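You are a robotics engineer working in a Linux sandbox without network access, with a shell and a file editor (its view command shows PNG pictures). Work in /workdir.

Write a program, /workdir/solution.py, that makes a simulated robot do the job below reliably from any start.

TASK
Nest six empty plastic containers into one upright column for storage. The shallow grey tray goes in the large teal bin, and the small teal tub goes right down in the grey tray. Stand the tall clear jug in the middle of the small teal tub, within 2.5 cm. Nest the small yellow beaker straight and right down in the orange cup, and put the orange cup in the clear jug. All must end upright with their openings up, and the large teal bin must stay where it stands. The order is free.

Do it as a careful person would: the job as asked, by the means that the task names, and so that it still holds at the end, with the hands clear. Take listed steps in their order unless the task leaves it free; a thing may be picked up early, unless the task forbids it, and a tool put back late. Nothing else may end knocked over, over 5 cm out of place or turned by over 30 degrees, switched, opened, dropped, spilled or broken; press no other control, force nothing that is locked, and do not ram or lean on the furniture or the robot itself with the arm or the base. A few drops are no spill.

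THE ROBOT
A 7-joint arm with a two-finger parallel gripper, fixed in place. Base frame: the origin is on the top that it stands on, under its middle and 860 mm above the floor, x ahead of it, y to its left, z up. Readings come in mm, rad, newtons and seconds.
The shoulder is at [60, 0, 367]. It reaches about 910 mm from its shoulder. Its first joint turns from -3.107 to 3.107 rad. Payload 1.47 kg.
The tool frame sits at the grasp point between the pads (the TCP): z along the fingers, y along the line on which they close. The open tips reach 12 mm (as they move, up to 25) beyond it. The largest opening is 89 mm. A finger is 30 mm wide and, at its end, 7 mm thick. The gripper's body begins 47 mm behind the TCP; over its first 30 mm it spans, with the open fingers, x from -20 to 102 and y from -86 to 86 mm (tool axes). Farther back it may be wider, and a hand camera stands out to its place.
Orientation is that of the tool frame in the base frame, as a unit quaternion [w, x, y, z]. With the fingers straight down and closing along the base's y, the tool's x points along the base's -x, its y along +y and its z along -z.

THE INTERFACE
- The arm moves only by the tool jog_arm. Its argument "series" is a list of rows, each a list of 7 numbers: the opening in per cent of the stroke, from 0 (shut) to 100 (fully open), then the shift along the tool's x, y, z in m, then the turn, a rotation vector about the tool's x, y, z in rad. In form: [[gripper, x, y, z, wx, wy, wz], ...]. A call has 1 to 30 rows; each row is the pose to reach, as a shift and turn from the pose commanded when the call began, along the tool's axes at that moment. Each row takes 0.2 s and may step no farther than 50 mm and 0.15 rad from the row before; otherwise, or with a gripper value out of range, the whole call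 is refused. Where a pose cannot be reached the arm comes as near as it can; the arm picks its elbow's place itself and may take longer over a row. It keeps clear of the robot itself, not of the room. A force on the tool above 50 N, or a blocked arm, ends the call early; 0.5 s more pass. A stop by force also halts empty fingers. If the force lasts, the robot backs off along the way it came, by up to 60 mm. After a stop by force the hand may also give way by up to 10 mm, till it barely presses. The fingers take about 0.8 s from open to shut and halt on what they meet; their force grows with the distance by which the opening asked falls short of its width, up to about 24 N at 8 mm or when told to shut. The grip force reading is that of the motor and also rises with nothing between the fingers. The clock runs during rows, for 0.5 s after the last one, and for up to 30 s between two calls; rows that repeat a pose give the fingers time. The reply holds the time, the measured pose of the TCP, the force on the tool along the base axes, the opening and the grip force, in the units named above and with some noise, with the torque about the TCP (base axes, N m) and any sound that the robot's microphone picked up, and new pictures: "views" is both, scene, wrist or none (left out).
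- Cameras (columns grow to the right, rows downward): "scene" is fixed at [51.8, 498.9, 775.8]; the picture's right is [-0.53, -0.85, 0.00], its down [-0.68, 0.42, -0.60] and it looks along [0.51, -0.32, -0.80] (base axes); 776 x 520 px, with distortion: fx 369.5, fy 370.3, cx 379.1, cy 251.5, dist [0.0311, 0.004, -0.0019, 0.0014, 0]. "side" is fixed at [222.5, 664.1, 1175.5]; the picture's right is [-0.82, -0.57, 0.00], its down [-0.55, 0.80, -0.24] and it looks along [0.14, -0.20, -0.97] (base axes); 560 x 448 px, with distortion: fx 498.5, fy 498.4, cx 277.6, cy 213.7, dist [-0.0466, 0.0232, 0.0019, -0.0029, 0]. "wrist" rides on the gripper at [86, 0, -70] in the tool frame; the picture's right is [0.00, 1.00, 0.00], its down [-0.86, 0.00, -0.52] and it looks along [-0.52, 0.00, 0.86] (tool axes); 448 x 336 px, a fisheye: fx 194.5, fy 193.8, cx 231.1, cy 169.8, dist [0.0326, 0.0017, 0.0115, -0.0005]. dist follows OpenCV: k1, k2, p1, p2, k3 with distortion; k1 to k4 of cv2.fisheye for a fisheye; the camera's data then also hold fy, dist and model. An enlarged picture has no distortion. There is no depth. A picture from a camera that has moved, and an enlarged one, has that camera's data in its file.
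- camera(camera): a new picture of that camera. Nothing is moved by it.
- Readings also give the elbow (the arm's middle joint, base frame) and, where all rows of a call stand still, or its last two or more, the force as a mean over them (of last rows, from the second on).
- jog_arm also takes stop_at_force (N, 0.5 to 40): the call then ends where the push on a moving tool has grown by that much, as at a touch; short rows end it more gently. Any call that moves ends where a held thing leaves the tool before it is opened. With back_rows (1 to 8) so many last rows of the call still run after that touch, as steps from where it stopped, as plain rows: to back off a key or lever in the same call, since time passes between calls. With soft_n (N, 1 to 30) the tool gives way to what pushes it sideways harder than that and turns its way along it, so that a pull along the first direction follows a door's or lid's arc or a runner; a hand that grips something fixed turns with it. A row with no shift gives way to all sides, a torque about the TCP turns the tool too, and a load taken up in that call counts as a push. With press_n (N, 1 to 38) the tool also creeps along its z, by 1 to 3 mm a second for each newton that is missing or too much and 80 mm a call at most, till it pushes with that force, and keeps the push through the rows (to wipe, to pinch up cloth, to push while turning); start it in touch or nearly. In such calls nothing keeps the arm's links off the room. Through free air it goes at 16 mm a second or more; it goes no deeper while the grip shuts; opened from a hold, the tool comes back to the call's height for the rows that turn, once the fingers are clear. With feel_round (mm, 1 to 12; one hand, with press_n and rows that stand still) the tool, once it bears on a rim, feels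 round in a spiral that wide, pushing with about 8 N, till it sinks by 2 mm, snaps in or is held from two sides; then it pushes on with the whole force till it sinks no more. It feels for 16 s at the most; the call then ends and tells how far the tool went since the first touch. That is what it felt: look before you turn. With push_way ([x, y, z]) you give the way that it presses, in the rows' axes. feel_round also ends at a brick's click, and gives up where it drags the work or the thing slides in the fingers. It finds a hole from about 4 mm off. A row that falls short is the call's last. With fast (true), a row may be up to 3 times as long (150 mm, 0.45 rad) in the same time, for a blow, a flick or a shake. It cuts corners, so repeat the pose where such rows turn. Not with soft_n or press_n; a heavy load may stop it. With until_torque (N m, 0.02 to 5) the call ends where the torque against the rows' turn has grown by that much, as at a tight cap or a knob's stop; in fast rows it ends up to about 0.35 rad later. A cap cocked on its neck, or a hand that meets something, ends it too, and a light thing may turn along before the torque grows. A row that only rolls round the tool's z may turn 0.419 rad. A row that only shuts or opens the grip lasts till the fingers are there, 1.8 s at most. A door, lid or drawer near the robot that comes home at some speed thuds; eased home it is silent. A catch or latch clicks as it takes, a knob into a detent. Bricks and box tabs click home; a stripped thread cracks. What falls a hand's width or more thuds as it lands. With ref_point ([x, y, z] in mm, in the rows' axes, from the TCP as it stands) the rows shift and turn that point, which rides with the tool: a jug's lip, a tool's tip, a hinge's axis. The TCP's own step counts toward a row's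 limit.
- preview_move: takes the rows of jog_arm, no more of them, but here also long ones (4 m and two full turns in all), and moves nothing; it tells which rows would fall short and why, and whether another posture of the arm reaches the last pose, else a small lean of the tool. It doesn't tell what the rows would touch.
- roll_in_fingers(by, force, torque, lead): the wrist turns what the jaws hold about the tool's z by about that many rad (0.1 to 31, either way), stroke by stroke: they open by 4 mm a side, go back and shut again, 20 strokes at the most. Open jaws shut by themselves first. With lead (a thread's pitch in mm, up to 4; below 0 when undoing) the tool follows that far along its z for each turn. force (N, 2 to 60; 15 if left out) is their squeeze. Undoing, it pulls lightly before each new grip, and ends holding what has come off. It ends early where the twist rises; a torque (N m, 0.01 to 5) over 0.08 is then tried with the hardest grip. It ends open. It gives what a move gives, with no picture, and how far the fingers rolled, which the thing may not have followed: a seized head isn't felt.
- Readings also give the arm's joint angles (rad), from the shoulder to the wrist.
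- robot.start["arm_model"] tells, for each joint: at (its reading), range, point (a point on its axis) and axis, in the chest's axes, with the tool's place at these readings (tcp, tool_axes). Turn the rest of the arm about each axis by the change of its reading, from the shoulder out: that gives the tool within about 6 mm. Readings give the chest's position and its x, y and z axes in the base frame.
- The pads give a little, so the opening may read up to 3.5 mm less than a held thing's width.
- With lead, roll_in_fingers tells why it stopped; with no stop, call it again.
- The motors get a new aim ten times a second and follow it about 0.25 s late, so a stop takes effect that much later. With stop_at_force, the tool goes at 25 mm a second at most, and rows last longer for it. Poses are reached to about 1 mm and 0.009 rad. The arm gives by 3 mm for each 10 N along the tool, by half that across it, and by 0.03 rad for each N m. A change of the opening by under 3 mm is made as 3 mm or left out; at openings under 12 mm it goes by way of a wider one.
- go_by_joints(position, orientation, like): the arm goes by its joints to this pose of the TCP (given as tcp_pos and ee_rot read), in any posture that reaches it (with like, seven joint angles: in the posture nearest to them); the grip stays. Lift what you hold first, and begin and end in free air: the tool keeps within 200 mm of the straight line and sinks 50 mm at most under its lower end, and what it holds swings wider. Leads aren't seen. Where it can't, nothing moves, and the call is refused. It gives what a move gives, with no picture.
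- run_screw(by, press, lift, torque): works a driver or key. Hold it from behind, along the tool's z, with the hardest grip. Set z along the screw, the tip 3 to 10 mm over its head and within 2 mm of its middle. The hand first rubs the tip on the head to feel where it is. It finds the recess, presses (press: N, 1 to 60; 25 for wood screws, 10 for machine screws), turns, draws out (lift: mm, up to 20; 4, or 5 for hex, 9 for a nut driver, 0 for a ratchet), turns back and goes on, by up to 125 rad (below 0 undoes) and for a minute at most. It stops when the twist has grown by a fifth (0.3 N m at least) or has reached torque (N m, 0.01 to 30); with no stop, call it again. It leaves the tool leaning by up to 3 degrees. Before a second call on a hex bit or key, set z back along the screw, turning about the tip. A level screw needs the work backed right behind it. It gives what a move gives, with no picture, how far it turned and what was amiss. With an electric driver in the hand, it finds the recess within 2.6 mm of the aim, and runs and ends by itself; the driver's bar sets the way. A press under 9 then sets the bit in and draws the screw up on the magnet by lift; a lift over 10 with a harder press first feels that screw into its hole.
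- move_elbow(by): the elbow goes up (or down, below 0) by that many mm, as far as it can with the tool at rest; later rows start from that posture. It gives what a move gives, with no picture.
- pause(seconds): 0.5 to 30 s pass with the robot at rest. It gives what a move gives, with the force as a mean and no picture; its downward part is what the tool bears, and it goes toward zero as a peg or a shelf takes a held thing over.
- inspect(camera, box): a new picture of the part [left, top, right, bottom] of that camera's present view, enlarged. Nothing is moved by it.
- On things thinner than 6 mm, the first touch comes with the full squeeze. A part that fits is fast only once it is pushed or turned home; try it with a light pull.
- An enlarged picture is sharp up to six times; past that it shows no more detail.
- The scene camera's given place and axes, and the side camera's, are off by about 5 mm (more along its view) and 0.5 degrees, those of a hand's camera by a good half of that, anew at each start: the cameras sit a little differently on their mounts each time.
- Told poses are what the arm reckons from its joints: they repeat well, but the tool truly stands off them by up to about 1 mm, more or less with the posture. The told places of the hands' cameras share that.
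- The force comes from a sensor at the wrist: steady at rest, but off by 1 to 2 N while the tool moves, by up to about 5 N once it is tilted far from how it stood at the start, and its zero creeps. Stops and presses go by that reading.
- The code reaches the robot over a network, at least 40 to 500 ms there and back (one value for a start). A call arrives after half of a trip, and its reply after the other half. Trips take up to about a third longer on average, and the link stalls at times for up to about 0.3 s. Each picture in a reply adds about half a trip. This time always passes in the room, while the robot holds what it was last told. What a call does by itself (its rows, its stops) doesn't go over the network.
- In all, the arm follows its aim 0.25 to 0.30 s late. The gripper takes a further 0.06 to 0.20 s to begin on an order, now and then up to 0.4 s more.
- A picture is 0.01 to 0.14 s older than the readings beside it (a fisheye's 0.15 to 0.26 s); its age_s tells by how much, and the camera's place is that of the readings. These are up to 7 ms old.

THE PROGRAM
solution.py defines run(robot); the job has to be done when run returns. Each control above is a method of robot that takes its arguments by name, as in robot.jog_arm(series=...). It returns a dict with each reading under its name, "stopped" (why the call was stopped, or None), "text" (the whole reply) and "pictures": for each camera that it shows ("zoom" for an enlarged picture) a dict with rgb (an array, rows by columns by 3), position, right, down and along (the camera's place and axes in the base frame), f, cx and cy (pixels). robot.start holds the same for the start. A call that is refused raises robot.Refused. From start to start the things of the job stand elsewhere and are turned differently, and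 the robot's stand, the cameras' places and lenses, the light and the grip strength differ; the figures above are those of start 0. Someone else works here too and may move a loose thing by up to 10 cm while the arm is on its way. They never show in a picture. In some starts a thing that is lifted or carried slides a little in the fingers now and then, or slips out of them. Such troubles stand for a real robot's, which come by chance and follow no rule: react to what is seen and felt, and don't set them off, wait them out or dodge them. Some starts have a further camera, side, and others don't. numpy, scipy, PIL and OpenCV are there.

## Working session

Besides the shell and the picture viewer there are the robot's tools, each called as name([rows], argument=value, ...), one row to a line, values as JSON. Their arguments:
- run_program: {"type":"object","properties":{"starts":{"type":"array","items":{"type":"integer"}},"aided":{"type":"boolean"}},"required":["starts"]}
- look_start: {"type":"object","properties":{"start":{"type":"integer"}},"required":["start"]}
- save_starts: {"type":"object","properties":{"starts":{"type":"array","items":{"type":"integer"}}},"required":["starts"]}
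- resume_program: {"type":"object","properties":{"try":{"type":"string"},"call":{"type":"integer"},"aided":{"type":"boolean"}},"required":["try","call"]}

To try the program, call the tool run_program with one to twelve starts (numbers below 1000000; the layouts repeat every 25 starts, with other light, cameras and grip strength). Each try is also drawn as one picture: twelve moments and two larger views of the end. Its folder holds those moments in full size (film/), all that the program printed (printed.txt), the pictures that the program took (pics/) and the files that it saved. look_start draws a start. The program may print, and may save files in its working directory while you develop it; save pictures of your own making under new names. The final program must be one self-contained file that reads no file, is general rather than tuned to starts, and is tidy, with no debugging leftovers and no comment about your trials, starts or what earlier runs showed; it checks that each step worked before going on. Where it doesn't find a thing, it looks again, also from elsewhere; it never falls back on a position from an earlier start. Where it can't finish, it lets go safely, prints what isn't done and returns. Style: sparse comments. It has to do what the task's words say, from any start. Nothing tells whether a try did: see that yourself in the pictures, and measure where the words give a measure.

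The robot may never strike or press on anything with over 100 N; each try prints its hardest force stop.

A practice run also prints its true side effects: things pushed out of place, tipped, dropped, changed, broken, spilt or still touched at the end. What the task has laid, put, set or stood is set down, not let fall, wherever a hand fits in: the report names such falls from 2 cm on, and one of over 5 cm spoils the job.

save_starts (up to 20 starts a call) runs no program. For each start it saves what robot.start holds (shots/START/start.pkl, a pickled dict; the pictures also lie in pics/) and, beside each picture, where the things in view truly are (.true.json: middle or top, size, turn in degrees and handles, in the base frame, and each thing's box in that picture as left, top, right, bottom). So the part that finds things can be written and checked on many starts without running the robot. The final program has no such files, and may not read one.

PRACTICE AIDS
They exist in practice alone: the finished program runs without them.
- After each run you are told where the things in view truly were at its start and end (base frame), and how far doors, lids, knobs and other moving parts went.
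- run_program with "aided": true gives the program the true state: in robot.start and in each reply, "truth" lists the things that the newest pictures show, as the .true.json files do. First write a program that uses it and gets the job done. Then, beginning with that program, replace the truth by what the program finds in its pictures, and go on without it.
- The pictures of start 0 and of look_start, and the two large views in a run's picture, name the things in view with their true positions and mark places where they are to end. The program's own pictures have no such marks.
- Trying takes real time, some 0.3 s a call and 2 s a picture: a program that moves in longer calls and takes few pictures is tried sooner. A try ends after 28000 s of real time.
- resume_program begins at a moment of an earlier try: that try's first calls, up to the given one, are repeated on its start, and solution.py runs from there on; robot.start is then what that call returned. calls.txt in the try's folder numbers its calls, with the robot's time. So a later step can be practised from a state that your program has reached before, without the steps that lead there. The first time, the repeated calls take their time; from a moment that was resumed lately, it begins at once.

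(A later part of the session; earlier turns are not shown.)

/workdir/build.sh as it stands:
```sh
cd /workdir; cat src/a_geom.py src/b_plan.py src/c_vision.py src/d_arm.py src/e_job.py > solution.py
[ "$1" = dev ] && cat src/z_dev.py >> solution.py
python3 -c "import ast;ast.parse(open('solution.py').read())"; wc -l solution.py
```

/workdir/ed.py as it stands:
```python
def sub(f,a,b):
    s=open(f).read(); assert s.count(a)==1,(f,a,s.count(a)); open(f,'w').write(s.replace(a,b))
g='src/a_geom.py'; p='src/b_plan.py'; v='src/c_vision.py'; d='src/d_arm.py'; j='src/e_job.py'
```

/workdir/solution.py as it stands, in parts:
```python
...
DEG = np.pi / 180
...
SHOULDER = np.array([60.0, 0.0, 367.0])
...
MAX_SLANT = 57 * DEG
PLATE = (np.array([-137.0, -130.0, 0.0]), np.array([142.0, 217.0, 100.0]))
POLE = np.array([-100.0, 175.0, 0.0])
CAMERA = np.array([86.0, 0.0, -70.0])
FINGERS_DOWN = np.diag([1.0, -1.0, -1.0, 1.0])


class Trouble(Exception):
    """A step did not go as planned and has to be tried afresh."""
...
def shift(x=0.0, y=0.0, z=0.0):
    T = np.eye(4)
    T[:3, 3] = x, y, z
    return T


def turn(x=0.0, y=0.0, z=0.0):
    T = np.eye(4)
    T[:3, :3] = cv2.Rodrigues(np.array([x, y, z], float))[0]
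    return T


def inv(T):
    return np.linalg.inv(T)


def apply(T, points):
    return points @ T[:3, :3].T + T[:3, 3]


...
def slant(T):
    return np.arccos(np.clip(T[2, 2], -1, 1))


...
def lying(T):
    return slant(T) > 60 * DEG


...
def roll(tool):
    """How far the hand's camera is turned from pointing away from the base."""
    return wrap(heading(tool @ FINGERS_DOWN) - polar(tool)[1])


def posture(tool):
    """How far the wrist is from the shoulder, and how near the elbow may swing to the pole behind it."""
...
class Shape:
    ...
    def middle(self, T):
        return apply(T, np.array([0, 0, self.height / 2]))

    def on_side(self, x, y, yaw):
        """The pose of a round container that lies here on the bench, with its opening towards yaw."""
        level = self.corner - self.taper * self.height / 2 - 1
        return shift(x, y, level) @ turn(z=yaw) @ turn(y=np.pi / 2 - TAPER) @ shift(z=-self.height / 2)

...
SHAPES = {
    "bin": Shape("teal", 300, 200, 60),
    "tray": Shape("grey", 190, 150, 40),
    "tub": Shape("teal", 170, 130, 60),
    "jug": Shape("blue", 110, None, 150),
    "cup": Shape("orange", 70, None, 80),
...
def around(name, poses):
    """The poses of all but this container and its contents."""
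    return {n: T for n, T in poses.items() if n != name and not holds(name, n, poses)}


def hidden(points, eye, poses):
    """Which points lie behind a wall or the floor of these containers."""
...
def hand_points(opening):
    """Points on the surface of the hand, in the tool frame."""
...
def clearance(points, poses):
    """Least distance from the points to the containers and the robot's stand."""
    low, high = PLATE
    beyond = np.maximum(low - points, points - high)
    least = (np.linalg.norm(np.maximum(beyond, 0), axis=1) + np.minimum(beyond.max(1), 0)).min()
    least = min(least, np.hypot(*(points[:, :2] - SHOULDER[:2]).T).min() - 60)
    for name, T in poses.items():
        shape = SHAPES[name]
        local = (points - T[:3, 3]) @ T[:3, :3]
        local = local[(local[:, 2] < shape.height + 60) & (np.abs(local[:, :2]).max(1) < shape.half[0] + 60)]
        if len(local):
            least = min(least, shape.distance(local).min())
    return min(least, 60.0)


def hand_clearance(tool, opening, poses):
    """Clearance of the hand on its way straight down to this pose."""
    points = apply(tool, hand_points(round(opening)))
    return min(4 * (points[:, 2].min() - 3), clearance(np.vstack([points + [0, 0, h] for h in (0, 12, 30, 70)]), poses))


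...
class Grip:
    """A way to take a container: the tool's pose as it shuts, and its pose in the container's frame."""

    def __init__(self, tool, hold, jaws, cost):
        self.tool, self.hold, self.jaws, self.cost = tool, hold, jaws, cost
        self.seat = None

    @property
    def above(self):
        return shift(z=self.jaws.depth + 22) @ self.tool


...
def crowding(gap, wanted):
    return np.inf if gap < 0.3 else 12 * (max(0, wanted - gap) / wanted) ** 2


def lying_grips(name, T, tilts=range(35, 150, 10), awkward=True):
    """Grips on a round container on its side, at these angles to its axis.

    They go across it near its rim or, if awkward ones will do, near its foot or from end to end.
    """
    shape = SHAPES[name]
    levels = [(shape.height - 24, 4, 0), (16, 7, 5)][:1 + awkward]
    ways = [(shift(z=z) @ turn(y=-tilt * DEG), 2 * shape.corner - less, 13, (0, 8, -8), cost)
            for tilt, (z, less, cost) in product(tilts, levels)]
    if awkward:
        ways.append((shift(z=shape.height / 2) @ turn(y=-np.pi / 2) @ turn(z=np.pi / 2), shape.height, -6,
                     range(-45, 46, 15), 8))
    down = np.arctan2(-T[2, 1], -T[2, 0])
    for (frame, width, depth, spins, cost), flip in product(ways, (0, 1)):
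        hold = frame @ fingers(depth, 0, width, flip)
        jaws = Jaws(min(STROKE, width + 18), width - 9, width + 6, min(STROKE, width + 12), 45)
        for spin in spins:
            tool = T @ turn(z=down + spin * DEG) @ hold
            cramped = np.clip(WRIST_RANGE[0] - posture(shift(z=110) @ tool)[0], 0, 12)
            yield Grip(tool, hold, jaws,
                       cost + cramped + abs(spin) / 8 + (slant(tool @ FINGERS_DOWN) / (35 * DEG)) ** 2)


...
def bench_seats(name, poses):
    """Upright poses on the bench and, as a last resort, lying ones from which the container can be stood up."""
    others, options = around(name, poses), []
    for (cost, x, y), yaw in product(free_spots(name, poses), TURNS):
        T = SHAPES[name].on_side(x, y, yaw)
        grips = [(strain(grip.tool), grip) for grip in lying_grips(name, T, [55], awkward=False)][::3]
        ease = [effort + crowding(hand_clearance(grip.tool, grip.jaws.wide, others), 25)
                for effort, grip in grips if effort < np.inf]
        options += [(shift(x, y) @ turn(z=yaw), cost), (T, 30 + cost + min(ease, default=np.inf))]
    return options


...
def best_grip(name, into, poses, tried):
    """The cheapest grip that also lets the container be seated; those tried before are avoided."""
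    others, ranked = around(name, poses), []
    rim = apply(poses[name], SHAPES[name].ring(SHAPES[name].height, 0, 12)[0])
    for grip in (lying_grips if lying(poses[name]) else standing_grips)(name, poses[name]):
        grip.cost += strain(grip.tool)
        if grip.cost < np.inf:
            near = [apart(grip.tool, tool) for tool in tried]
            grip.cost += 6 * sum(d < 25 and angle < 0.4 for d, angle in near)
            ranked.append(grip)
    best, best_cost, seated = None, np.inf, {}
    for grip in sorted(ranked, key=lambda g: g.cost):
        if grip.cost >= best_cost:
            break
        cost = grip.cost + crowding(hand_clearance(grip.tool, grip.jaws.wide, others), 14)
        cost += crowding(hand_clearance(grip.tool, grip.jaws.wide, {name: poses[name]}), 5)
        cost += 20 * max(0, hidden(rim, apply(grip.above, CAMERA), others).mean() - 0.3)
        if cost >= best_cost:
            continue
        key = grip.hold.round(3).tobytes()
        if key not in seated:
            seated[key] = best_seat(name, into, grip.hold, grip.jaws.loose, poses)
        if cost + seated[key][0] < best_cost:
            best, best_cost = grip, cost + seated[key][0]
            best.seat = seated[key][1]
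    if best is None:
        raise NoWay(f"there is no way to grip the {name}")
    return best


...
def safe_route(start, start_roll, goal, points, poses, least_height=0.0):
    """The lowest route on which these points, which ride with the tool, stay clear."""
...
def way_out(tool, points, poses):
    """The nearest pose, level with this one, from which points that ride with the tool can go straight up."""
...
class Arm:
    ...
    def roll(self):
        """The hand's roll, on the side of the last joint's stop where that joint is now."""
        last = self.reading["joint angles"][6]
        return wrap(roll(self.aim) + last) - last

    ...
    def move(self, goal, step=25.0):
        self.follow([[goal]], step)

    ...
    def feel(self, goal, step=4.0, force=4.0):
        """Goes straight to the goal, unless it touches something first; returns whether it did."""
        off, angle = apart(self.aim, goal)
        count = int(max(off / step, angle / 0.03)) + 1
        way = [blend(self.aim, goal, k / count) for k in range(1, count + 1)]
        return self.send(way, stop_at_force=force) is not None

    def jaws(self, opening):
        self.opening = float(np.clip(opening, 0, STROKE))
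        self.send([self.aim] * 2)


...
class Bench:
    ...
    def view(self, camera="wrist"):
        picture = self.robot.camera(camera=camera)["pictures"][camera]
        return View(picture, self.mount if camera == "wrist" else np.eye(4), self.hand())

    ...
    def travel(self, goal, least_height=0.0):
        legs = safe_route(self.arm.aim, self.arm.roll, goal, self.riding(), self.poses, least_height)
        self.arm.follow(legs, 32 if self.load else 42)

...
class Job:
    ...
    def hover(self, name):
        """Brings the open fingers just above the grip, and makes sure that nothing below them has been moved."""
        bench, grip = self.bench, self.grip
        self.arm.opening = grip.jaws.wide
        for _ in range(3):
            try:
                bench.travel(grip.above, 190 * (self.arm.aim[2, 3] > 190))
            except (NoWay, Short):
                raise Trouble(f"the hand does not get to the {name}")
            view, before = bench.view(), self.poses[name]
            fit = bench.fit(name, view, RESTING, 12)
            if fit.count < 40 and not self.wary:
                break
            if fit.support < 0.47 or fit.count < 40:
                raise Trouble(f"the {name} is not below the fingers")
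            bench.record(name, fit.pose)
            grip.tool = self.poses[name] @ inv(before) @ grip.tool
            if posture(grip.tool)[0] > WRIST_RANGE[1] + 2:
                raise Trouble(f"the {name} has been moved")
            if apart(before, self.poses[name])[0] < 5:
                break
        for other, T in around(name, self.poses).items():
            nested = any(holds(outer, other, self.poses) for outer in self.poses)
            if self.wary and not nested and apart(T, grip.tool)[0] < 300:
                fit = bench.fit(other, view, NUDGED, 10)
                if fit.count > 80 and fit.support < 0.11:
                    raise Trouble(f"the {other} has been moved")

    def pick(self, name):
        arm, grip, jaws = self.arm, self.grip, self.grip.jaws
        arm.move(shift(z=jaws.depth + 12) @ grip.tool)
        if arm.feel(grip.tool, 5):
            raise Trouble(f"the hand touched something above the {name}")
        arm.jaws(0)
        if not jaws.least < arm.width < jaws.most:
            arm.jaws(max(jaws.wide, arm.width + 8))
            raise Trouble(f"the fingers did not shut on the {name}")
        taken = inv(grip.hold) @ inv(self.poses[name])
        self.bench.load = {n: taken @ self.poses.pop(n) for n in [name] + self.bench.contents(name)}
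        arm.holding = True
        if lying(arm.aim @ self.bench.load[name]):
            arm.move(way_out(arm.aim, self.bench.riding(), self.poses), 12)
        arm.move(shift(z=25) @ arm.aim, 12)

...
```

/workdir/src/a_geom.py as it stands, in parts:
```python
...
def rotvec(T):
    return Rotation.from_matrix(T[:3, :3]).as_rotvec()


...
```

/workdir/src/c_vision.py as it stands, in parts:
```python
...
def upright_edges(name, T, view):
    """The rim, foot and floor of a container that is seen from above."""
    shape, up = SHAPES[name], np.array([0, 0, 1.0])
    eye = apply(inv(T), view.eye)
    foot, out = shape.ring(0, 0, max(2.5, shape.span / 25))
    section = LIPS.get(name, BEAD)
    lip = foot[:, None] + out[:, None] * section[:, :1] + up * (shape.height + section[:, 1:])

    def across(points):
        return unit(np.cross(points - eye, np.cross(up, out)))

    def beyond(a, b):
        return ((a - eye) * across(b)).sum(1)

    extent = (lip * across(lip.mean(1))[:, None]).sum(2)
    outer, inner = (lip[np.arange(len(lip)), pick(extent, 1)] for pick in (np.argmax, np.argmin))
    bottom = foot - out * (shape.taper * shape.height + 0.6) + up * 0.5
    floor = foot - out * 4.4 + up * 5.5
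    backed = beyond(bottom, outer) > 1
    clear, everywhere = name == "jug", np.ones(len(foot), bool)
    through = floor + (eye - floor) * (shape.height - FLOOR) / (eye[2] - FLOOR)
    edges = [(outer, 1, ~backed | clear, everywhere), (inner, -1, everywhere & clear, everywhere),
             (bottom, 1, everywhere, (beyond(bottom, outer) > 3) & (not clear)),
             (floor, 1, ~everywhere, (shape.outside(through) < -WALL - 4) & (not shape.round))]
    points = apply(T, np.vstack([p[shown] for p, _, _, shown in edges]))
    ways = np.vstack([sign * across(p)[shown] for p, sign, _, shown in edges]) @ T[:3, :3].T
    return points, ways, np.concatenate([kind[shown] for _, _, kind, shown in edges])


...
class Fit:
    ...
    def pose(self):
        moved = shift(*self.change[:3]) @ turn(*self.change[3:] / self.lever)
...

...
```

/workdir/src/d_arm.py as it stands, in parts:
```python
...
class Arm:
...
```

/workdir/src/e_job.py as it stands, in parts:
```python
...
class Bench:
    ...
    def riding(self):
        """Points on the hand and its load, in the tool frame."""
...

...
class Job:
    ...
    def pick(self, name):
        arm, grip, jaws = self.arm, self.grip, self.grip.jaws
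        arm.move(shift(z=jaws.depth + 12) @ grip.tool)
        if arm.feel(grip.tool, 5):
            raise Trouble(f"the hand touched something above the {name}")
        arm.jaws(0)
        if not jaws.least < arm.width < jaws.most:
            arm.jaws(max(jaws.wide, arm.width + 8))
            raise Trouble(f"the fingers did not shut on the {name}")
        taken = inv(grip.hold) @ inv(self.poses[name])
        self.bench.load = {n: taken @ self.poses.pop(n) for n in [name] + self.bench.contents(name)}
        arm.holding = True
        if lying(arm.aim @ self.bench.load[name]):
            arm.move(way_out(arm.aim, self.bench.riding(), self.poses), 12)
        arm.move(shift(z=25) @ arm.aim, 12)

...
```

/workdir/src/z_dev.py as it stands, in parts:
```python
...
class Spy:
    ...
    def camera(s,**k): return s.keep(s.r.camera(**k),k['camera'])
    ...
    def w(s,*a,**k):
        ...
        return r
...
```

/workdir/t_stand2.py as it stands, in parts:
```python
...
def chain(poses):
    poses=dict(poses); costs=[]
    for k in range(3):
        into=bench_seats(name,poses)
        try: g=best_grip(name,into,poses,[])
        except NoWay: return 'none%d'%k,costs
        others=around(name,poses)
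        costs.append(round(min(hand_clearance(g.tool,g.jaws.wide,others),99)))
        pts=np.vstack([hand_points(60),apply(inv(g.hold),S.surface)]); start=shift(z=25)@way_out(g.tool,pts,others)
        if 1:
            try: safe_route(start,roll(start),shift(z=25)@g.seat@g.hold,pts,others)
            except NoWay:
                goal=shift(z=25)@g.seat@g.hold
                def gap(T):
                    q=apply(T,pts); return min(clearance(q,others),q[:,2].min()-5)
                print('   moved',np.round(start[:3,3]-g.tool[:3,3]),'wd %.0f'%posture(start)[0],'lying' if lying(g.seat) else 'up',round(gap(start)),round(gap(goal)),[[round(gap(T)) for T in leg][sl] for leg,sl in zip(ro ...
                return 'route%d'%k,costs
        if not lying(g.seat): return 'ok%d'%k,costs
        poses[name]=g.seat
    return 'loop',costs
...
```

View /workdir/v/a.png

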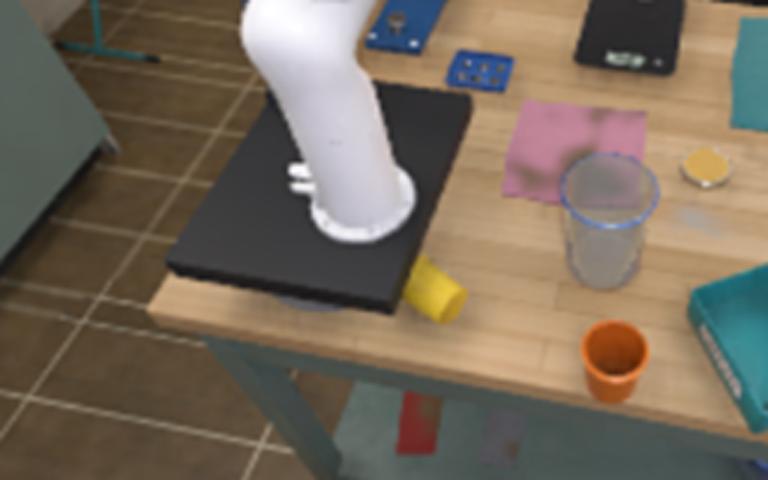

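```bash
cd /workdir && cp -r src old/src_ctx8 && cp solution.py old/solution_031.py
python3 - <<'E'
from ed import *
sub(g,"PLATE = (np.array([-137.0, -130.0, 0.0]), np.array([142.0, 217.0, 100.0]))\n","PLATE = (np.array([-137.0, -130.0, 60.0]), np.array([142.0, 217.0, 100.0]))\nPEDESTAL = 130.0\n")
sub(g,"FINGERS_DOWN = np.diag([1.0, -1.0, -1.0, 1.0])\n","FINGERS_DOWN = np.diag([1.0, -1.0, -1.0, 1.0])\nUP = np.array([0.0, 0.0, 1.0])\n")
sub(g,"""    least = min(least, np.hypot(*(points[:, :2] - SHOULDER[:2]).T).min() - 60)
""","""    least = min(least, np.hypot(*(points[:, :2] - SHOULDER[:2]).T).min() - 60,
                np.hypot(*points[points[:, 2] < low[2], :2].T).min(initial=np.inf) - PEDESTAL)
""")
sub(g,'''def hand_clearance(tool, opening, poses):
    """Clearance of the hand on its way straight down to this pose."""
    points = apply(tool, hand_points(round(opening)))
    return min(4 * (points[:, 2].min() - 3), clearance(np.vstack([points + [0, 0, h] for h in (0, 12, 30, 70)]), poses))
''','''def hand_clearance(tool, opening, poses, side=UP):
    """Clearance of the hand as it comes to this pose in a straight line from that side."""
    points = apply(tool, hand_points(round(opening)))
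    return min(4 * (points[:, 2].min() - 3), clearance(np.vstack([points + d * side for d in (0, 12, 30, 70)]), poses))
''')
sub(p,'''    """A way to take a container: the tool's pose as it shuts, and its pose in the container's frame."""

    def __init__(self, tool, hold, jaws, cost):
        self.tool, self.hold, self.jaws, self.cost = tool, hold, jaws, cost
        self.seat = None

    @property
    def above(self):
        return shift(z=self.jaws.depth + 22) @ self.tool
''','''    """A way to take a container: the tool's pose as it shuts, that in the container's frame, and whence it comes."""

    def __init__(self, tool, hold, jaws, cost, side=UP):
        self.tool, self.hold, self.jaws, self.cost, self.side = tool, hold, jaws, cost, side
        self.seat = None

    def off(self, gap=22.0):
        """The pose on the way in at which the tips are this far from the container."""
        return shift(*self.side * (self.jaws.depth + gap)) @ self.tool

    def clearance(self, poses):
        return hand_clearance(self.tool, self.jaws.wide, poses, self.side)
''')
sub(p,'''    They go across it near its rim or, if awkward ones will do, near its foot or from end to end.
''','''    They come from above and go across it near its rim. Awkward ones may also come along the fingers, and go across
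    it near its foot or from end to end.
''')
sub(p,'''            yield Grip(tool, hold, jaws,
                       cost + cramped + abs(spin) / 8 + (slant(tool @ FINGERS_DOWN) / (35 * DEG)) ** 2)
''','''            effort = cost + cramped + abs(spin) / 8 + (slant(tool @ FINGERS_DOWN) / (35 * DEG)) ** 2
            yield Grip(tool, hold, jaws, effort)
            if awkward:
                yield Grip(tool, hold, jaws, effort + 2, -tool[:3, 2])
''')
sub(p,'''        ease = [effort + crowding(hand_clearance(grip.tool, grip.jaws.wide, others), 25)
                for effort, grip in grips if effort < np.inf]
''','''        ease = [effort + crowding(grip.clearance(others), 25) for effort, grip in grips if effort < np.inf]
''')
sub(p,'''        cost = grip.cost + crowding(hand_clearance(grip.tool, grip.jaws.wide, others), 14)
        cost += crowding(hand_clearance(grip.tool, grip.jaws.wide, {name: poses[name]}), 5)
        cost += 20 * max(0, hidden(rim, apply(grip.above, CAMERA), others).mean() - 0.3)
''','''        cost = grip.cost + crowding(grip.clearance(others), 14) + crowding(grip.clearance({name: poses[name]}), 5)
        cost += 20 * max(0, hidden(rim, apply(grip.off(), CAMERA), others).mean() - 0.3)
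''')
sub(j,"bench.travel(grip.above, 190","bench.travel(grip.off(), 190")
sub(j,'''        arm.move(shift(z=jaws.depth + 12) @ grip.tool)
        if arm.feel(grip.tool, 5):
            raise Trouble(f"the hand touched something above the {name}")
        arm.jaws(0)
        if not jaws.least < arm.width < jaws.most:
            arm.jaws(max(jaws.wide, arm.width + 8))
            raise''','''        arm.move(grip.off(12))
        if arm.feel(grip.tool, 5):
            arm.move(grip.off(12), 10)
            raise Trouble(f"the hand touched something above the {name}")
        arm.jaws(0)
        if not jaws.least < arm.width < jaws.most:
            arm.jaws(max(jaws.wide, arm.width + 8))
            arm.move(grip.off(12), 10)
            raise''')
sub(v,'''    shape, up = SHAPES[name], np.array([0, 0, 1.0])
    eye = apply(inv(T), view.eye)
''','''    shape, eye = SHAPES[name], apply(inv(T), view.eye)
''')
s=open(v).read(); import re
s=s.replace("+ up * (shape","+ UP * (shape").replace("np.cross(up, out)","np.cross(UP, out)").replace("+ up * 0.5","+ UP * 0.5").replace("+ up * 5.5","+ UP * 5.5"); open(v,'w').write(s)
E
grep -n "\bup\b" src/c_vision.py; grep -n "\.above" src/*.py; sh build.sh
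cat > t_1010b.py <<'E'
import numpy as np, time
from solution import *
S=SHAPES['beaker']
P={'bin':shift(811,191)@turn(z=8*DEG),'tray':shift(898,-63)@turn(z=122*DEG),'tub':shift(571,-55)@turn(z=-57*DEG),'jug':shift(358,43),'cup':shift(395,-126)}
for x,y,yaw in [(158,-67,152),(155,-68,180),(150,-60,150),(145,-80,150),(160,-40,120),(165,-20,180),(160,-70,90),(160,-70,-100),(160,-70,0),(150,-90,-30),(140,-110,140),(100,-150,100),(60,-160,0),(175,0,90)]:
    poses=dict(P,beaker=S.on_side(x,y,yaw*DEG)); out=[]; t=time.time()
    for k in range(3):
        try: g=best_grip('beaker',bench_seats('beaker',poses),poses,[])
        except NoWay: out.append('none'); break
        others=around('beaker',poses)
        pts=np.vstack([hand_points(60),apply(inv(g.hold),S.surface)]); w=way_out(g.tool,pts,others); start=shift(z=25)@w
        try: safe_route(start,roll(start),shift(z=25)@g.seat@g.hold,pts,others); r='ok'
        except NoWay: r='NOROUTE'
        hi=shift(400,0,300)@FINGERS_DOWN
        try: safe_route(hi,0,g.off(),hand_points(round(g.jaws.wide)),poses,190)
        except NoWay: r+=' NOIN'
        out.append('slant %.0f/%.0f side %.2f gap %.0f wd %.0f out %s %s -> %s'%(slant(g.tool@FINGERS_DOWN)/DEG,slant(g.hold@FINGERS_DOWN)/DEG,g.side[2],g.clearance(others),posture(g.tool)[0],np.round(w[:2,3]-g.tool[:2,3]),r,np.round(S.middle(g.seat))))
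        if not lying(g.seat): break
        poses['beaker']=g.seat
    print((x,y,yaw),'%.0fs'%(time.time()-t),*out,sep='\n    ')
E
python3 t_1010b.py
```

```text
13:# Corners of a lip's cross-section, outward from the wall and up from the rim.
1373 solution.py
(158, -67, 152)
    8s
    slant 28/115 side 0.88 gap 13 wd 206 out [ 42. -24.] ok -> [244. -66.  27.]
    slant 33/55 side 1.00 gap 2 wd 185 out [-16.   0.] ok -> [277. -66.  35.]
(155, -68, 180)
    7s
    slant 18/105 side 1.00 gap 15 wd 152 out [40.  0.] ok -> [263. -94.  27.]
    slant 33/55 side 1.00 gap 9 wd 167 out [0. 0.] ok -> [273. -90.  35.]
(150, -60, 150)
    8s
    slant 38/125 side 0.79 gap 8 wd 243 out [48. 28.] ok -> [238. -60.  27.]
    slant 33/55 side 1.00 gap 1 wd 182 out [-7. -4.] ok -> [271. -60.  35.]
(145, -80, 150)
    6s
    slant 38/125 side 0.79 gap 4 wd 249 out [56.  0.] ok -> [ 258. -101.   27.]
    slant 52/35 side 1.00 gap 7 wd 194 out [0. 0.] ok -> [263. -94.  35.]
(160, -40, 120)
    1s
    none
(165, -20, 180)
    5s
    slant 29/115 side 0.87 gap 8 wd 173 out [ 28. -16.] ok -> [585. 117.  27.]
    slant 42/45 side 1.00 gap 33 wd 420 out [0. 0.] ok -> [483.  84.  35.]
(160, -70, 90)
    4s
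    slant 30/90 side 1.00 gap 11 wd 196 out [24.  0.] ok -> [478.  70.  27.]
    slant 32/55 side 1.00 gap 27 wd 470 out [0. 0.] ok -> [709.  -3.  35.]
(160, -70, -100)
    4s
    slant 30/90 side 0.86 gap 8 wd 195 out [32.  0.] ok -> [266. -95.  27.]
    slant 32/55 side 1.00 gap 25 wd 183 out [0. 0.] ok -> [270. -88.  35.]
(160, -70, 0)
    2s
    slant 32/55 side 1.00 gap 12 wd 208 out [32.  0.] ok -> [271. -69.  35.]
(150, -90, -30)
    1s
    slant 43/45 side 0.74 gap 9 wd 273 out [48.  0.] ok -> [274. -91.  35.]
(140, -110, 140)
    4s
    slant 28/115 side 0.88 gap 16 wd 221 out [64.  0.] ok -> [ 254. -103.   27.]
    slant 42/45 side 1.00 gap 12 wd 184 out [0. 0.] ok -> [259. -96.  35.]
(100, -150, 100)
    5s
    slant 18/105 side 1.00 gap 15 wd 195 out [  0. -32.] ok -> [ 259. -127.   27.]
    slant 33/55 side 1.00 gap 12 wd 188 out [0. 0.] ok -> [ 274. -124.   35.]
(60, -160, 0)
    5s
    slant 15/90 side 1.00 gap 19 wd 168 out [ -8. -14.] ok -> [ 270. -136.   27.]
    slant 32/55 side 1.00 gap 21 wd 176 out [0. 0.] ok -> [ 274. -127.   35.]
(175, 0, 90)
    1s
    none
```

```bash
cd /workdir && python3 - <<'E'
from ed import *
sub(p,"crowding(grip.clearance(others), 25) for","crowding(grip.clearance(others) - 6, 20) for")
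E
sh build.sh; sed -i 's/hand_clearance(g.tool,g.jaws.wide,others)/g.clearance(others)/' t_stand2.py; nproc; (python3 t_1010b.py > o1.txt &  for s in 1 2 3; do python3 t_stand2.py $s > o_s$s.txt 2>&1 & done; wait); cat o1.txt | cut -c1-110; for s in 1 2 3; do grep -v "^   moved" o_s$s.txt | cut -c1-120; done
```

```text
1373 solution.py
2
(158, -67, 152)
    11s
    slant 18/105 side 0.95 gap 9 wd 162 out [40.  0.] ok -> [288. -99.  27.]
    slant 43/45 side 1.00 gap 9 wd 171 out [8. 0.] ok -> [292. -92.  35.]
(155, -68, 180)
    11s
    slant 18/105 side 1.00 gap 15 wd 152 out [40.  0.] ok -> [ 287. -100.   27.]
    slant 43/45 side 1.00 gap 9 wd 170 out [8. 0.] ok -> [291. -93.  35.]
(150, -60, 150)
    9s
    slant 28/115 side 0.88 gap 4 wd 197 out [48.  0.] ok -> [519.  90.  27.]
    slant 42/45 side 1.00 gap 27 wd 394 out [0. 0.] ok -> [479.  79.  35.]
(145, -80, 150)
    10s
    slant 38/125 side 0.79 gap 4 wd 249 out [56.  0.] ok -> [ 258. -101.   27.]
    slant 52/35 side 1.00 gap 7 wd 194 out [0. 0.] ok -> [263. -94.  35.]
(160, -40, 120)
    2s
    none
(165, -20, 180)
    9s
    slant 29/115 side 0.87 gap 8 wd 173 out [ 28. -16.] ok -> [585. 117.  27.]
    slant 42/45 side 1.00 gap 33 wd 420 out [0. 0.] ok -> [483.  84.  35.]
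(160, -70, 90)
    8s
    slant 30/90 side 1.00 gap 11 wd 196 out [24.  0.] ok -> [478.  70.  27.]
    slant 32/55 side 1.00 gap 27 wd 470 out [0. 0.] ok -> [709.  -3.  35.]
(160, -70, -100)
    8s
    slant 30/90 side 0.86 gap 8 wd 195 out [32.  0.] ok -> [266. -95.  27.]
    slant 32/55 side 1.00 gap 25 wd 183 out [0. 0.] ok -> [270. -88.  35.]
(160, -70, 0)
    2s
    slant 32/55 side 1.00 gap 12 wd 208 out [32.  0.] ok -> [271. -69.  35.]
(150, -90, -30)
    2s
    slant 43/45 side 0.74 gap 9 wd 273 out [48.  0.] ok -> [274. -91.  35.]
(140, -110, 140)
    7s
    slant 28/115 side 0.88 gap 16 wd 221 out [64.  0.] ok -> [ 254. -103.   27.]
    slant 42/45 side 1.00 gap 12 wd 184 out [0. 0.] ok -> [259. -96.  35.]
(100, -150, 100)
    8s
    slant 18/105 side 1.00 gap 15 wd 195 out [  0. -32.] ok -> [ 259. -127.   27.]
    slant 33/55 side 1.00 gap 12 wd 188 out [0. 0.] ok -> [ 274. -124.   35.]
(60, -160, 0)
    11s
    slant 15/90 side 1.00 gap 19 wd 168 out [ -8. -14.] ok -> [ 270. -136.   27.]
    slant 33/55 side 1.00 gap 14 wd 171 out [0. 0.] ok -> [ 274. -127.   35.]
(175, 0, 90)
    2s
    none
0 ok0 [0] {'cup': 32} r413
2 none0 [] {'jug': 1} r355
4 none0 [] {'jug': 44, 'cup': 1} r359
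6 route0 [6] {'plate': 23} r113
6 route0 [5] {'plate': 1} r154
9 ok1 [3, 29] {'plate': 2} r177
11 ok1 [2, 19] {'jug': 1} r332
11 route0 [24] {'jug': 2} r315
16 none0 [] {'jug': 1} r315
17 none0 [] {'plate': 2} r205
18 none0 [] {'jug': 1, 'cup': 37} r263
19 none0 [] {'jug': 2} r252
19 ok1 [5, 1] {'jug': 2} r219
('cup', 'none0') 1
('cup', 'ok0') 2
('cup', 'ok1') 3
('free', 'ok0') 29
('free', 'ok1') 15
('free', 'route0') 1
('jug', 'none0') 4
('jug', 'ok0') 1
('jug', 'ok1') 6
('jug', 'route0') 1
('plate', 'none0') 1
('plate', 'ok0') 3
('plate', 'ok1') 7
('plate', 'route0') 1
1 none0 [] {'cup': 1} r331
2 none0 [] {'jug': 35, 'cup': 1} r355
2 none0 [] {'plate': 2} r146
4 none0 [] {'plate': 2} r170
6 ok1 [3, 35] {'plate': 1} r148
6 route0 [2] {'jug': 2, 'cup': 7} r240
8 none0 [] {'plate': 2} r134
9 none0 [] {'jug': 3} r312
10 ok0 [3] {'plate': 42} r147
12 ok1 [22, 3] {'plate': 49} r267
12 none0 [] {'plate': 2} r165
13 ok0 [3] {} r237
19 ok0 [3] {'jug': 12, 'cup': 16} r374
('cup', 'none0') 2
('cup', 'ok1') 6
('free', 'ok0') 31
('free', 'ok1') 15
('jug', 'none0') 1
('jug', 'ok0') 3
('jug', 'ok1') 3
('jug', 'route0') 1
('plate', 'none0') 4
('plate', 'ok0') 1
('plate', 'ok1') 8
0 ok1 [1, 30] {'plate': 2} r127
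0 none0 [] {'plate': 2} r109
1 route0 [8] {'jug': 8, 'cup': 5} r351
2 none0 [] {'jug': 1, 'cup': 12} r377
6 ok0 [1] {'plate': 3} r79
9 none0 [] {'jug': 3} r378
14 route0 [5] {'jug': 2} r290
15 ok1 [17, 2] {'jug': 2} r319
17 none0 [] {'plate': 4} r176
19 none0 [] {'jug': 1} r260
21 route0 [9] {'jug': 3} r301
23 route0 [16] {'jug': 16} r302
24 none0 [] {'jug': 2} r344
('cup', 'ok1') 3
('cup', 'route0') 1
('free', 'ok0') 28
('free', 'ok1') 15
('free', 'route0') 1
('jug', 'none0') 4
('jug', 'ok0') 1
('jug', 'ok1') 5
('jug', 'route0') 2
('plate', 'none0') 2
('plate', 'ok0') 4
('plate', 'ok1') 9
```

```bash
cd /workdir && python3 - <<'E'
from ed import *
sub(j,"""            arm.move(way_out(arm.aim, self.bench.riding(), self.poses), 12)
""","""            grip.tool = way_out(arm.aim, self.bench.riding(), self.poses)
            arm.move(grip.tool, 12)
""")
E
sh build.sh dev; cat show.sh
```

```text
1442 solution.py
cut -c1-170 runs/$1/say.txt | sed 's/  */ /g' | grep -v " look \| square_up\|> \[-\?0\.\|as much as was asked\|RAISED in nest\|line_up\|release\|-> goal\|-> (\[\| pick "
```

resume_program(try="runs/031_start1010", call=41, aided=true)

```text
start 1010: the program ran to its end; ended at 560 s after 251 calls; force stops 0; side effects: none; picture: runs/032_start1010/film.png
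truly, at the start (base frame, mm): lotion tray middle [898.0, -63.0, 20.0], turned 122.0 degrees; room caddy middle [811.0, 191.0, 30.0], turned -172.0 degrees; capsule tub middle [571.0, -55.0, 30.0], turned -57.0 degrees; litre jug middle [358.0, 43.0, 75.0], turned -127.0 degrees; small beaker middle [219.0, -74.0, 35.0], turned 92.0 degrees; measuring cup middle [395.0, -126.0, 40.0], turned 179.0 degrees
truly, at the end (base frame, mm): lotion tray middle [797.0, 190.0, 24.0], turned -171.0 degrees; room caddy middle [811.0, 191.0, 30.0], turned -172.0 degrees; capsule tub middle [796.0, 190.0, 38.0], turned 8.0 degrees; litre jug middle [796.0, 189.0, 87.0], turned -165.0 degrees; small beaker middle [804.0, 196.0, 55.0], turned 33.0 degrees; measuring cup middle [804.0, 196.0, 56.0], turned 167.0 degrees; open wax tin middle [480.0, 230.0, 7.0], turned -180.0 degrees; hand towel middle [719.0, 471.0, 3.0], its own corners [[932.0, 621.0, 3.0], [511.0, 604.0, 3.0], [511.0, 328.0, 3.0], [932.0, 344.0, 3.0]], 100% lying open
truly, parts that move: table scale tare button slides from 0 (shut) to 2 (open) mm: -0 at the start, -0 to -0 on the way, -0 at the end
Trying again: the load slipped out of the fingers.
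```

```bash
cd /workdir && sh show.sh 032_start1010 | head -60
```

```text
 77 find
 111 calibrate
 125 -> (array([-0.4, 3.9, 0.7]), array([0., 0., 0.]))
 125 nest beaker cup
 137 stand_up beaker
 137 hover beaker
 142 fit #18 hover beaker s0.72 n150 [-1.5 0.9 1.3 -0. -0. -2. ] [153.4 -62.9 20.6] y-3 t87.0 TRUE [158.0, -67.0, 28.0] y62 t87
 142 -> grip cost 7.3 roll 5 slant 18/105 wd 160 hold [-8. 0. 14.]
 154 -> (54.3, [0.0, -0.6, -0.4])
 173 nest beaker cup
 181 stand_up beaker
 181 hover beaker
 189 fit #24 hover beaker s0.93 n142 [ 1.6 -0.4 0.7 -0. 0. 0.1] [287.6 -91.5 27.9] y-164 t87.0 TRUE [288.0, -92.0, 27.0] y105 t88
 189 -> grip cost 14.6 roll 37 slant 43/45 wd 167 hold [-6. 0. 52.]
 199 -> (49.3, [0.1, -0.1, -0.1])
 199 stop: stopped in row 8: the held thing left the tool; the commanded pose is now the measured one [317.9, -117.3, 196.4] [0.1, 0.1, 0.2] 1.5 
 201 RAISED in stand_up Trouble('the load slipped out of the fingers')
 201 recover
 203 review
 229 find ['beaker']
 247 nest beaker cup
 255 stand_up beaker
 255 hover beaker
 260 fit #40 hover beaker s0.85 n152 [ 0.5 0.2 -0.6 0. 0. 0.6] [253.8 -76.2 27.7] y-174 t87.0 TRUE [254.0, -77.0, 27.0] y74 t88
 260 -> grip cost 0.0 roll 11 slant 2/85 wd 172 hold [-8. 0. 47.]
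 271 -> (58.7, [0.3, -0.4, -0.2])
 291 nest beaker cup
 299 stand_up beaker
 299 hover beaker
 304 fit #46 hover beaker s0.88 n152 [ 0.9 -1.6 0.4 -0. -0. -0.3] [272.9 -71.9 28.7] y-60 t87.0 TRUE [272.0, -71.0, 27.0] y25 t88
 304 fit #46 hover jug s0.35 n91 [-4.3 -8.5 -0. -0. -0. 0. ] [352.8 33.7 74.7] y0 t0.0 TRUE [358.0, 43.0, 75.0] y-127 t0
 304 -> grip cost 0.9 roll -39 slant 32/55 wd 294 hold [-7. 0. 51.]
 315 -> (59.2, [0.0, -0.5, 0.3])
 336 nest beaker cup
 344 hover beaker
 347 fit #51 hover beaker s0.75 n172 [ 0.1 -0.2 0.1 -0. -0. 0. ] [279.9 -70.5 35.6] y45 t0.0 TRUE [282.0, -71.0, 35.0] y59 t0
 347 -> grip cost 0.2 roll 17 slant 0/0 wd 160 hold [ 0. 0. 81.]
 355 -> (59.6, [0.3, -0.5, 0.0])
 355 fit #52 watch_load beaker s0.56 n113 [-1.1 -0.1 0.8 -0. 0.2 0. ] [279.8 -70.7 59.8] y-0 t0.4 TRUE [282.0, -71.0, 60.0] y59 t0
 355 fit #52 watch_load beaker s0.57 n113 [-1.1 -0.2 0.9 -0.1 0.1 0. ] [279.8 -70.8 59.8] y-0 t0.4 TRUE [282.0, -71.0, 60.0] y59 t0
 355 fit #52 watch_load beaker s0.58 n113 [-1.1 -0.2 0.9 -0.1 0.1 0. ] [279.8 -70.8 59.8] y-0 t0.4 TRUE [282.0, -71.0, 60.0] y59 t0
 359 fit #53 watch_load beaker s0.63 n111 [ 1.1 -0.2 -1.6 -0.1 0.4 0. ] [ 403.4 -130. 130.5] y-15 t1.1 TRUE [403.0, -129.0, 129.0] y45 t0
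 359 fit #53 watch_load beaker s0.63 n111 [ 1.1 -0.2 -1.6 -0.1 0.4 0. ] [ 403.4 -130. 130.5] y-15 t1.1 TRUE [403.0, -129.0, 129.0] y45 t0
 359 fit #53 watch_load beaker s0.61 n111 [ 1.1 -0.2 -1.6 -0.1 0.4 0. ] [ 403.4 -130. 130.5] y-15 t1.1 TRUE [403.0, -129.0, 129.0] y45 t0
 359 fit #53 watch_target cup s0.84 n108 [-0.1 0.5 0. -0. -0. -0. ] [ 401.5 -129. 40. ] y0 t0.0 TRUE [403.0, -129.0, 40.0] y177 t0
 374 fit #54 shows beaker s0.95 n75 [-0.1 0.2 -1. -0. -0. -0. ] [ 400.4 -128.7 37.5] y-15 t0.0 TRUE [402.0, -129.0, 39.0] y45 t0
 374 fit #54 shows beaker s0.95 n75 [-0.2 0.2 -1.4 -0. -0. -0. ] [ 400.4 -128.7 37.1] y-15 t0.0 TRUE [402.0, -129.0, 39.0] y45 t0
 374 fit #54 shows beaker s0.95 n75 [-0. -0. -0.2 0. 0. -0. ] [ 400.4 -128.7 37.3] y-15 t0.0 TRUE [402.0, -129.0, 39.0] y45 t0
 374 nest cup jug
 380 fit #56 shows beaker s0.95 n75 [0. 0. 0. 0. 0. 0.] [ 400.3 -128.6 37.1] y-15 t0.0 TRUE [402.0, -129.0, 39.0] y45 t0
 380 fit #56 shows beaker s0.95 n75 [0. 0. 0. 0. 0. 0.] [ 400.3 -128.6 37.1] y-15 t0.0 TRUE [402.0, -129.0, 39.0] y45 t0
 380 fit #56 shows beaker s0.95 n75 [0. 0. 0. 0. 0. 0.] [ 400.3 -128.6 37.1] y-15 t0.0 TRUE [402.0, -129.0, 39.0] y45 t0
 380 hover cup
 384 fit #57 hover cup s0.86 n163 [ 0.4 -0.2 0.6 -0. 0. -0. ] [ 400.6 -128.9 40.2] y0 t0.0 TRUE [402.0, -129.0, 40.0] y177 t0
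 384 -> grip cost 0.0 roll 1 slant 3/3 wd 288 hold [ 0. -29. 91.]
 395 -> (12.8, [0.3, -0.3, -0.5])
 395 fit #58 watch_load cup s0.87 n121 [ 0.4 -0. -0.8 0.4 -0. -0. ] [ 401.7 -128.2 65.7] y165 t0.6 TRUE [402.0, -128.0, 65.0] y178 t0
 395 fit #58 watch_load cup s0.87 n121 [ 0.4 -0. -0.8 0.4 -0. -0. ] [ 401.7 -128.2 65.7] y165 t0.6 TRUE [402.0, -128.0, 65.0] y178 t0
 395 fit #58 watch_load cup s0.87 n121 [ 0.4 -0. -0.8 0.4 -0. -0. ] [ 401.7 -128.2 65.7] y165 t0.6 TRUE [402.0, -128.0, 65.0] y178 t0
 401 fit #59 watch_load cup s0.83 n120 [-0.2 0.2 0.2 0.2 -0. 0. ] [358.2 39.1 208.3] y-165 t10.2 TRUE [358.0, 40.0, 208.0] y-152 t10
```

```bash
cd /workdir && awk '$2>178 && $2<204' runs/032_start1010/calls.txt; cat src/a_geom.py src/b_plan.py src/c_vision.py src/d_arm.py > solution.py; cat >> solution.py <<'E'

def run(robot):
    arm=Arm(robot); top=arm.aim.copy(); arm.opening=arm.width
    def tell(tag):
        o=robot.camera(camera='wrist'); t=[t for t in o.get('truth') or [] if t['name']=='small beaker']
        print(tag,arm.reading['tcp_pos'],arm.width,arm.reading['wrist_force'],[(q['centre'],q['yaw'],q['tilt']) for q in t])
    print(np.round(top,2)); tell('top')
    for h in (10,30,50,67):
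        arm.feel(shift(z=-h)@top,5); tell(h)
    for w in (64,58,54,0):
        arm.jaws(w); tell('jaws')
    arm.move(shift(z=25)@arm.aim,12); tell('lift')
E
```

```text
98 178.3 s jog_arm
99 178.4 s inspect
100 181.2 s jog_arm
101 181.4 s inspect
102 189.1 s jog_arm
103 189.3 s camera
104 191.3 s jog_arm
105 193.2 s jog_arm
106 195.2 s jog_arm
107 197.2 s jog_arm
108 199.1 s jog_arm
109 201.4 s jog_arm
110 203.1 s jog_arm
```

resume_program(try="runs/032_start1010", call=103, aided=true)

```text
start 1010: the program ran to its end; ended at 205 s after 19 calls; force stops 0; side effects: small beaker tipped; small beaker is still touched; picture: runs/033_start1010/film.png
truly, at the start (base frame, mm): lotion tray middle [898.0, -63.0, 20.0], turned 122.0 degrees; room caddy middle [811.0, 191.0, 30.0], turned -172.0 degrees; capsule tub middle [571.0, -55.0, 30.0], turned -57.0 degrees; litre jug middle [358.0, 43.0, 75.0], turned -127.0 degrees; small beaker middle [219.0, -74.0, 35.0], turned 92.0 degrees; measuring cup middle [395.0, -126.0, 40.0], turned 179.0 degrees
truly, at the end (base frame, mm): lotion tray middle [898.0, -63.0, 20.0], turned 122.0 degrees; room caddy middle [811.0, 191.0, 30.0], turned -172.0 degrees; capsule tub middle [571.0, -55.0, 30.0], turned -57.0 degrees; litre jug middle [358.0, 43.0, 75.0], turned -127.0 degrees; small beaker middle [291.0, -98.0, 53.0], turned 106.0 degrees; measuring cup middle [396.0, -126.0, 40.0], turned 179.0 degrees; face cloth middle [288.0, 228.0, 3.0], its own corners [[381.0, 337.0, 3.0], [184.0, 322.0, 3.0], [198.0, 124.0, 3.0], [395.0, 139.0, 3.0]], 100% lying open; open wax tin middle [480.0, 230.0, 7.0], turned -180.0 degrees; duster middle [-52.0, 188.0, 1.0], its own corners [[48.0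, 267.0, 1.0], [-128.0, 288.0, 1.0], [-150.0, 112.0, 1.0], [26.0, 91.0, 1.0]], 100% lying open
[[ 7.400e-01  2.700e-01  6.200e-01  2.830e+02]
 [ 1.100e-01 -9.500e-01  2.800e-01 -1.021e+02]
 [ 6.600e-01 -1.400e-01 -7.300e-01  1.007e+02]
 [ 0.000e+00  0.000e+00  0.000e+00  1.000e+00]]
top [283.0, -102.1, 100.7] 73.7 [0.2, -0.3, 0.3] [([288.0, -92.0, 27.0], 105.0, 88)]
10 [283.1, -102.2, 90.5] 73.7 [0.2, 0.1, 0.6] [([288.0, -92.0, 27.0], 105.0, 88)]
30 [283.4, -102.1, 70.5] 73.7 [0.1, -0.1, 0.5] [([288.0, -92.0, 27.0], 105.0, 88)]
50 [282.8, -101.7, 50.1] 73.7 [-0.1, 0.2, 0.4] [([288.0, -92.0, 27.0], 105.0, 88)]
67 [283.2, -101.9, 33.6] 73.7 [0.2, -0.1, 0.4] [([288.0, -92.0, 27.0], 105.0, 88)]
jaws [283.1, -101.9, 33.7] 63.6 [0.1, 0.0, 0.5] [([290.0, -94.0, 27.0], 107.0, 88)]
jaws [283.1, -101.9, 33.6] 58.1 [0.2, 0.2, 0.6] [([291.0, -97.0, 27.0], 107.0, 88)]
jaws [283.1, -101.9, 33.5] 58.3 [0.1, 0.0, 0.5] [([291.0, -97.0, 27.0], 106.0, 88)]
jaws [283.1, -101.9, 33.5] 58.3 [0.3, 0.1, 0.4] [([291.0, -97.0, 27.0], 106.0, 88)]
lift [282.9, -102.2, 58.8] 58.3 [0.1, 0.1, -0.1] [([291.0, -98.0, 53.0], 106.0, 88)]
```

```bash
cd /workdir && cat src/a_geom.py src/b_plan.py src/c_vision.py src/d_arm.py > solution.py; cat >> solution.py <<'E'

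def run(robot):
    arm=Arm(robot); top=shift(-11.3,5.3)@arm.aim; arm.opening=75.5
    def tell(tag):
        o=robot.camera(camera='wrist'); t=[t for t in o.get('truth') or [] if t['name']=='small beaker']
        print(tag,arm.reading['tcp_pos'],arm.width,arm.reading['wrist_force'],arm.reading['grasp_force'],[(q['centre'],q['yaw'],q['tilt']) for q in t])
    arm.move(shift(z=-10)@top); tell(10)
    arm.feel(shift(z=-67)@top,5); tell(67)
    arm.jaws(0); tell('jaws')
    arm.jaws(0); tell('jaws')
    arm.move(shift(z=25)@arm.aim,12); tell('lift')
E
```

```text
(no output)
```

resume_program(try="runs/032_start1010", call=103, aided=true)

```text
start 1010: the program crashed; ended at 199 s after 9 calls; force stops 0; side effects: small beaker tipped; picture: runs/034_start1010/film.png
truly, at the start (base frame, mm): lotion tray middle [898.0, -63.0, 20.0], turned 122.0 degrees; room caddy middle [811.0, 191.0, 30.0], turned -172.0 degrees; capsule tub middle [571.0, -55.0, 30.0], turned -57.0 degrees; litre jug middle [358.0, 43.0, 75.0], turned -127.0 degrees; small beaker middle [219.0, -74.0, 35.0], turned 92.0 degrees; measuring cup middle [395.0, -126.0, 40.0], turned 179.0 degrees
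truly, at the end (base frame, mm): lotion tray middle [898.0, -63.0, 20.0], turned 122.0 degrees; room caddy middle [811.0, 191.0, 30.0], turned -172.0 degrees; capsule tub middle [571.0, -55.0, 30.0], turned -57.0 degrees; litre jug middle [358.0, 43.0, 75.0], turned -127.0 degrees; small beaker middle [288.0, -88.0, 27.0], turned 103.0 degrees; measuring cup middle [396.0, -126.0, 40.0], turned 179.0 degrees; face cloth middle [288.0, 228.0, 3.0], its own corners [[381.0, 337.0, 3.0], [184.0, 322.0, 3.0], [198.0, 124.0, 3.0], [395.0, 139.0, 3.0]], 100% lying open; open wax tin middle [480.0, 230.0, 7.0], turned -180.0 degrees; duster middle [-52.0, 188.0, 1.0], its own corners [[48.0, 267.0, 1.0], [-128.0, 288.0, 1.0], [-150.0, 112.0, 1.0], [26.0, 91.0, 1.0]], 100% lying open
10 [271.9, -96.5, 90.6] 73.7 [0.3, 0.0, 0.4] 0.0 [([288.0, -92.0, 27.0], 105.0, 88)]
67 [272.1, -97.1, 66.5] 73.7 [0.3, -0.2, 0.2] 0.0 [([288.0, -92.0, 27.0], 105.0, 88)]
jaws [272.4, -95.6, 69.3] 45.1 [2.1, 0.2, 8.7] 25.5 [([288.0, -85.0, 28.0], 102.0, 87)]
jaws [272.3, -95.6, 69.4] 45.1 [-0.8, -0.2, 12.6] 24.8 [([288.0, -85.0, 28.0], 102.0, 87)]
Traceback (most recent call last):
  File "solution.py", line 930, in run
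    arm.move(shift(z=25)@arm.aim,12); tell('lift')
    ~~~~~~~~^^^^^^^^^^^^^^^^^^^^^^^^
  File "solution.py", line 900, in move
    self.follow([[goal]], step)
    ~~~~~~~~~~~^^^^^^^^^^^^^^^^
  File "solution.py", line 894, in follow
    raise Trouble(stopped)
<run_path>.Trouble: stopped in row 5: the held thing left the tool; the commanded pose is now the measured one
```

```bash
cd /workdir && cat src/a_geom.py src/b_plan.py src/c_vision.py src/d_arm.py > solution.py; cat >> solution.py <<'E'

def run(robot):
    arm=Arm(robot); top=shift(-11.3,5.3)@arm.aim; arm.opening=75.5
    def prev(T):
        back=inv(arm.aim); o=robot.preview_move(series=[[80,*((back@T)[:3,3]/1000).tolist(),*rotvec(back@T).tolist()]]); return o
    arm.move(shift(z=-10)@top)
    o=prev(shift(z=-67)@top); print({k:v for k,v in o.items() if k!='pictures'})
    arm.feel(shift(z=-67)@top,5); print(arm.reading['text'], arm.reading['stopped'])
    print(arm.feel(shift(z=-67)@top,5)); print(arm.reading['text'])
    arm.move(shift(z=-67)@top,8); print(arm.reading['text'])
E
```

```text
(no output)
```

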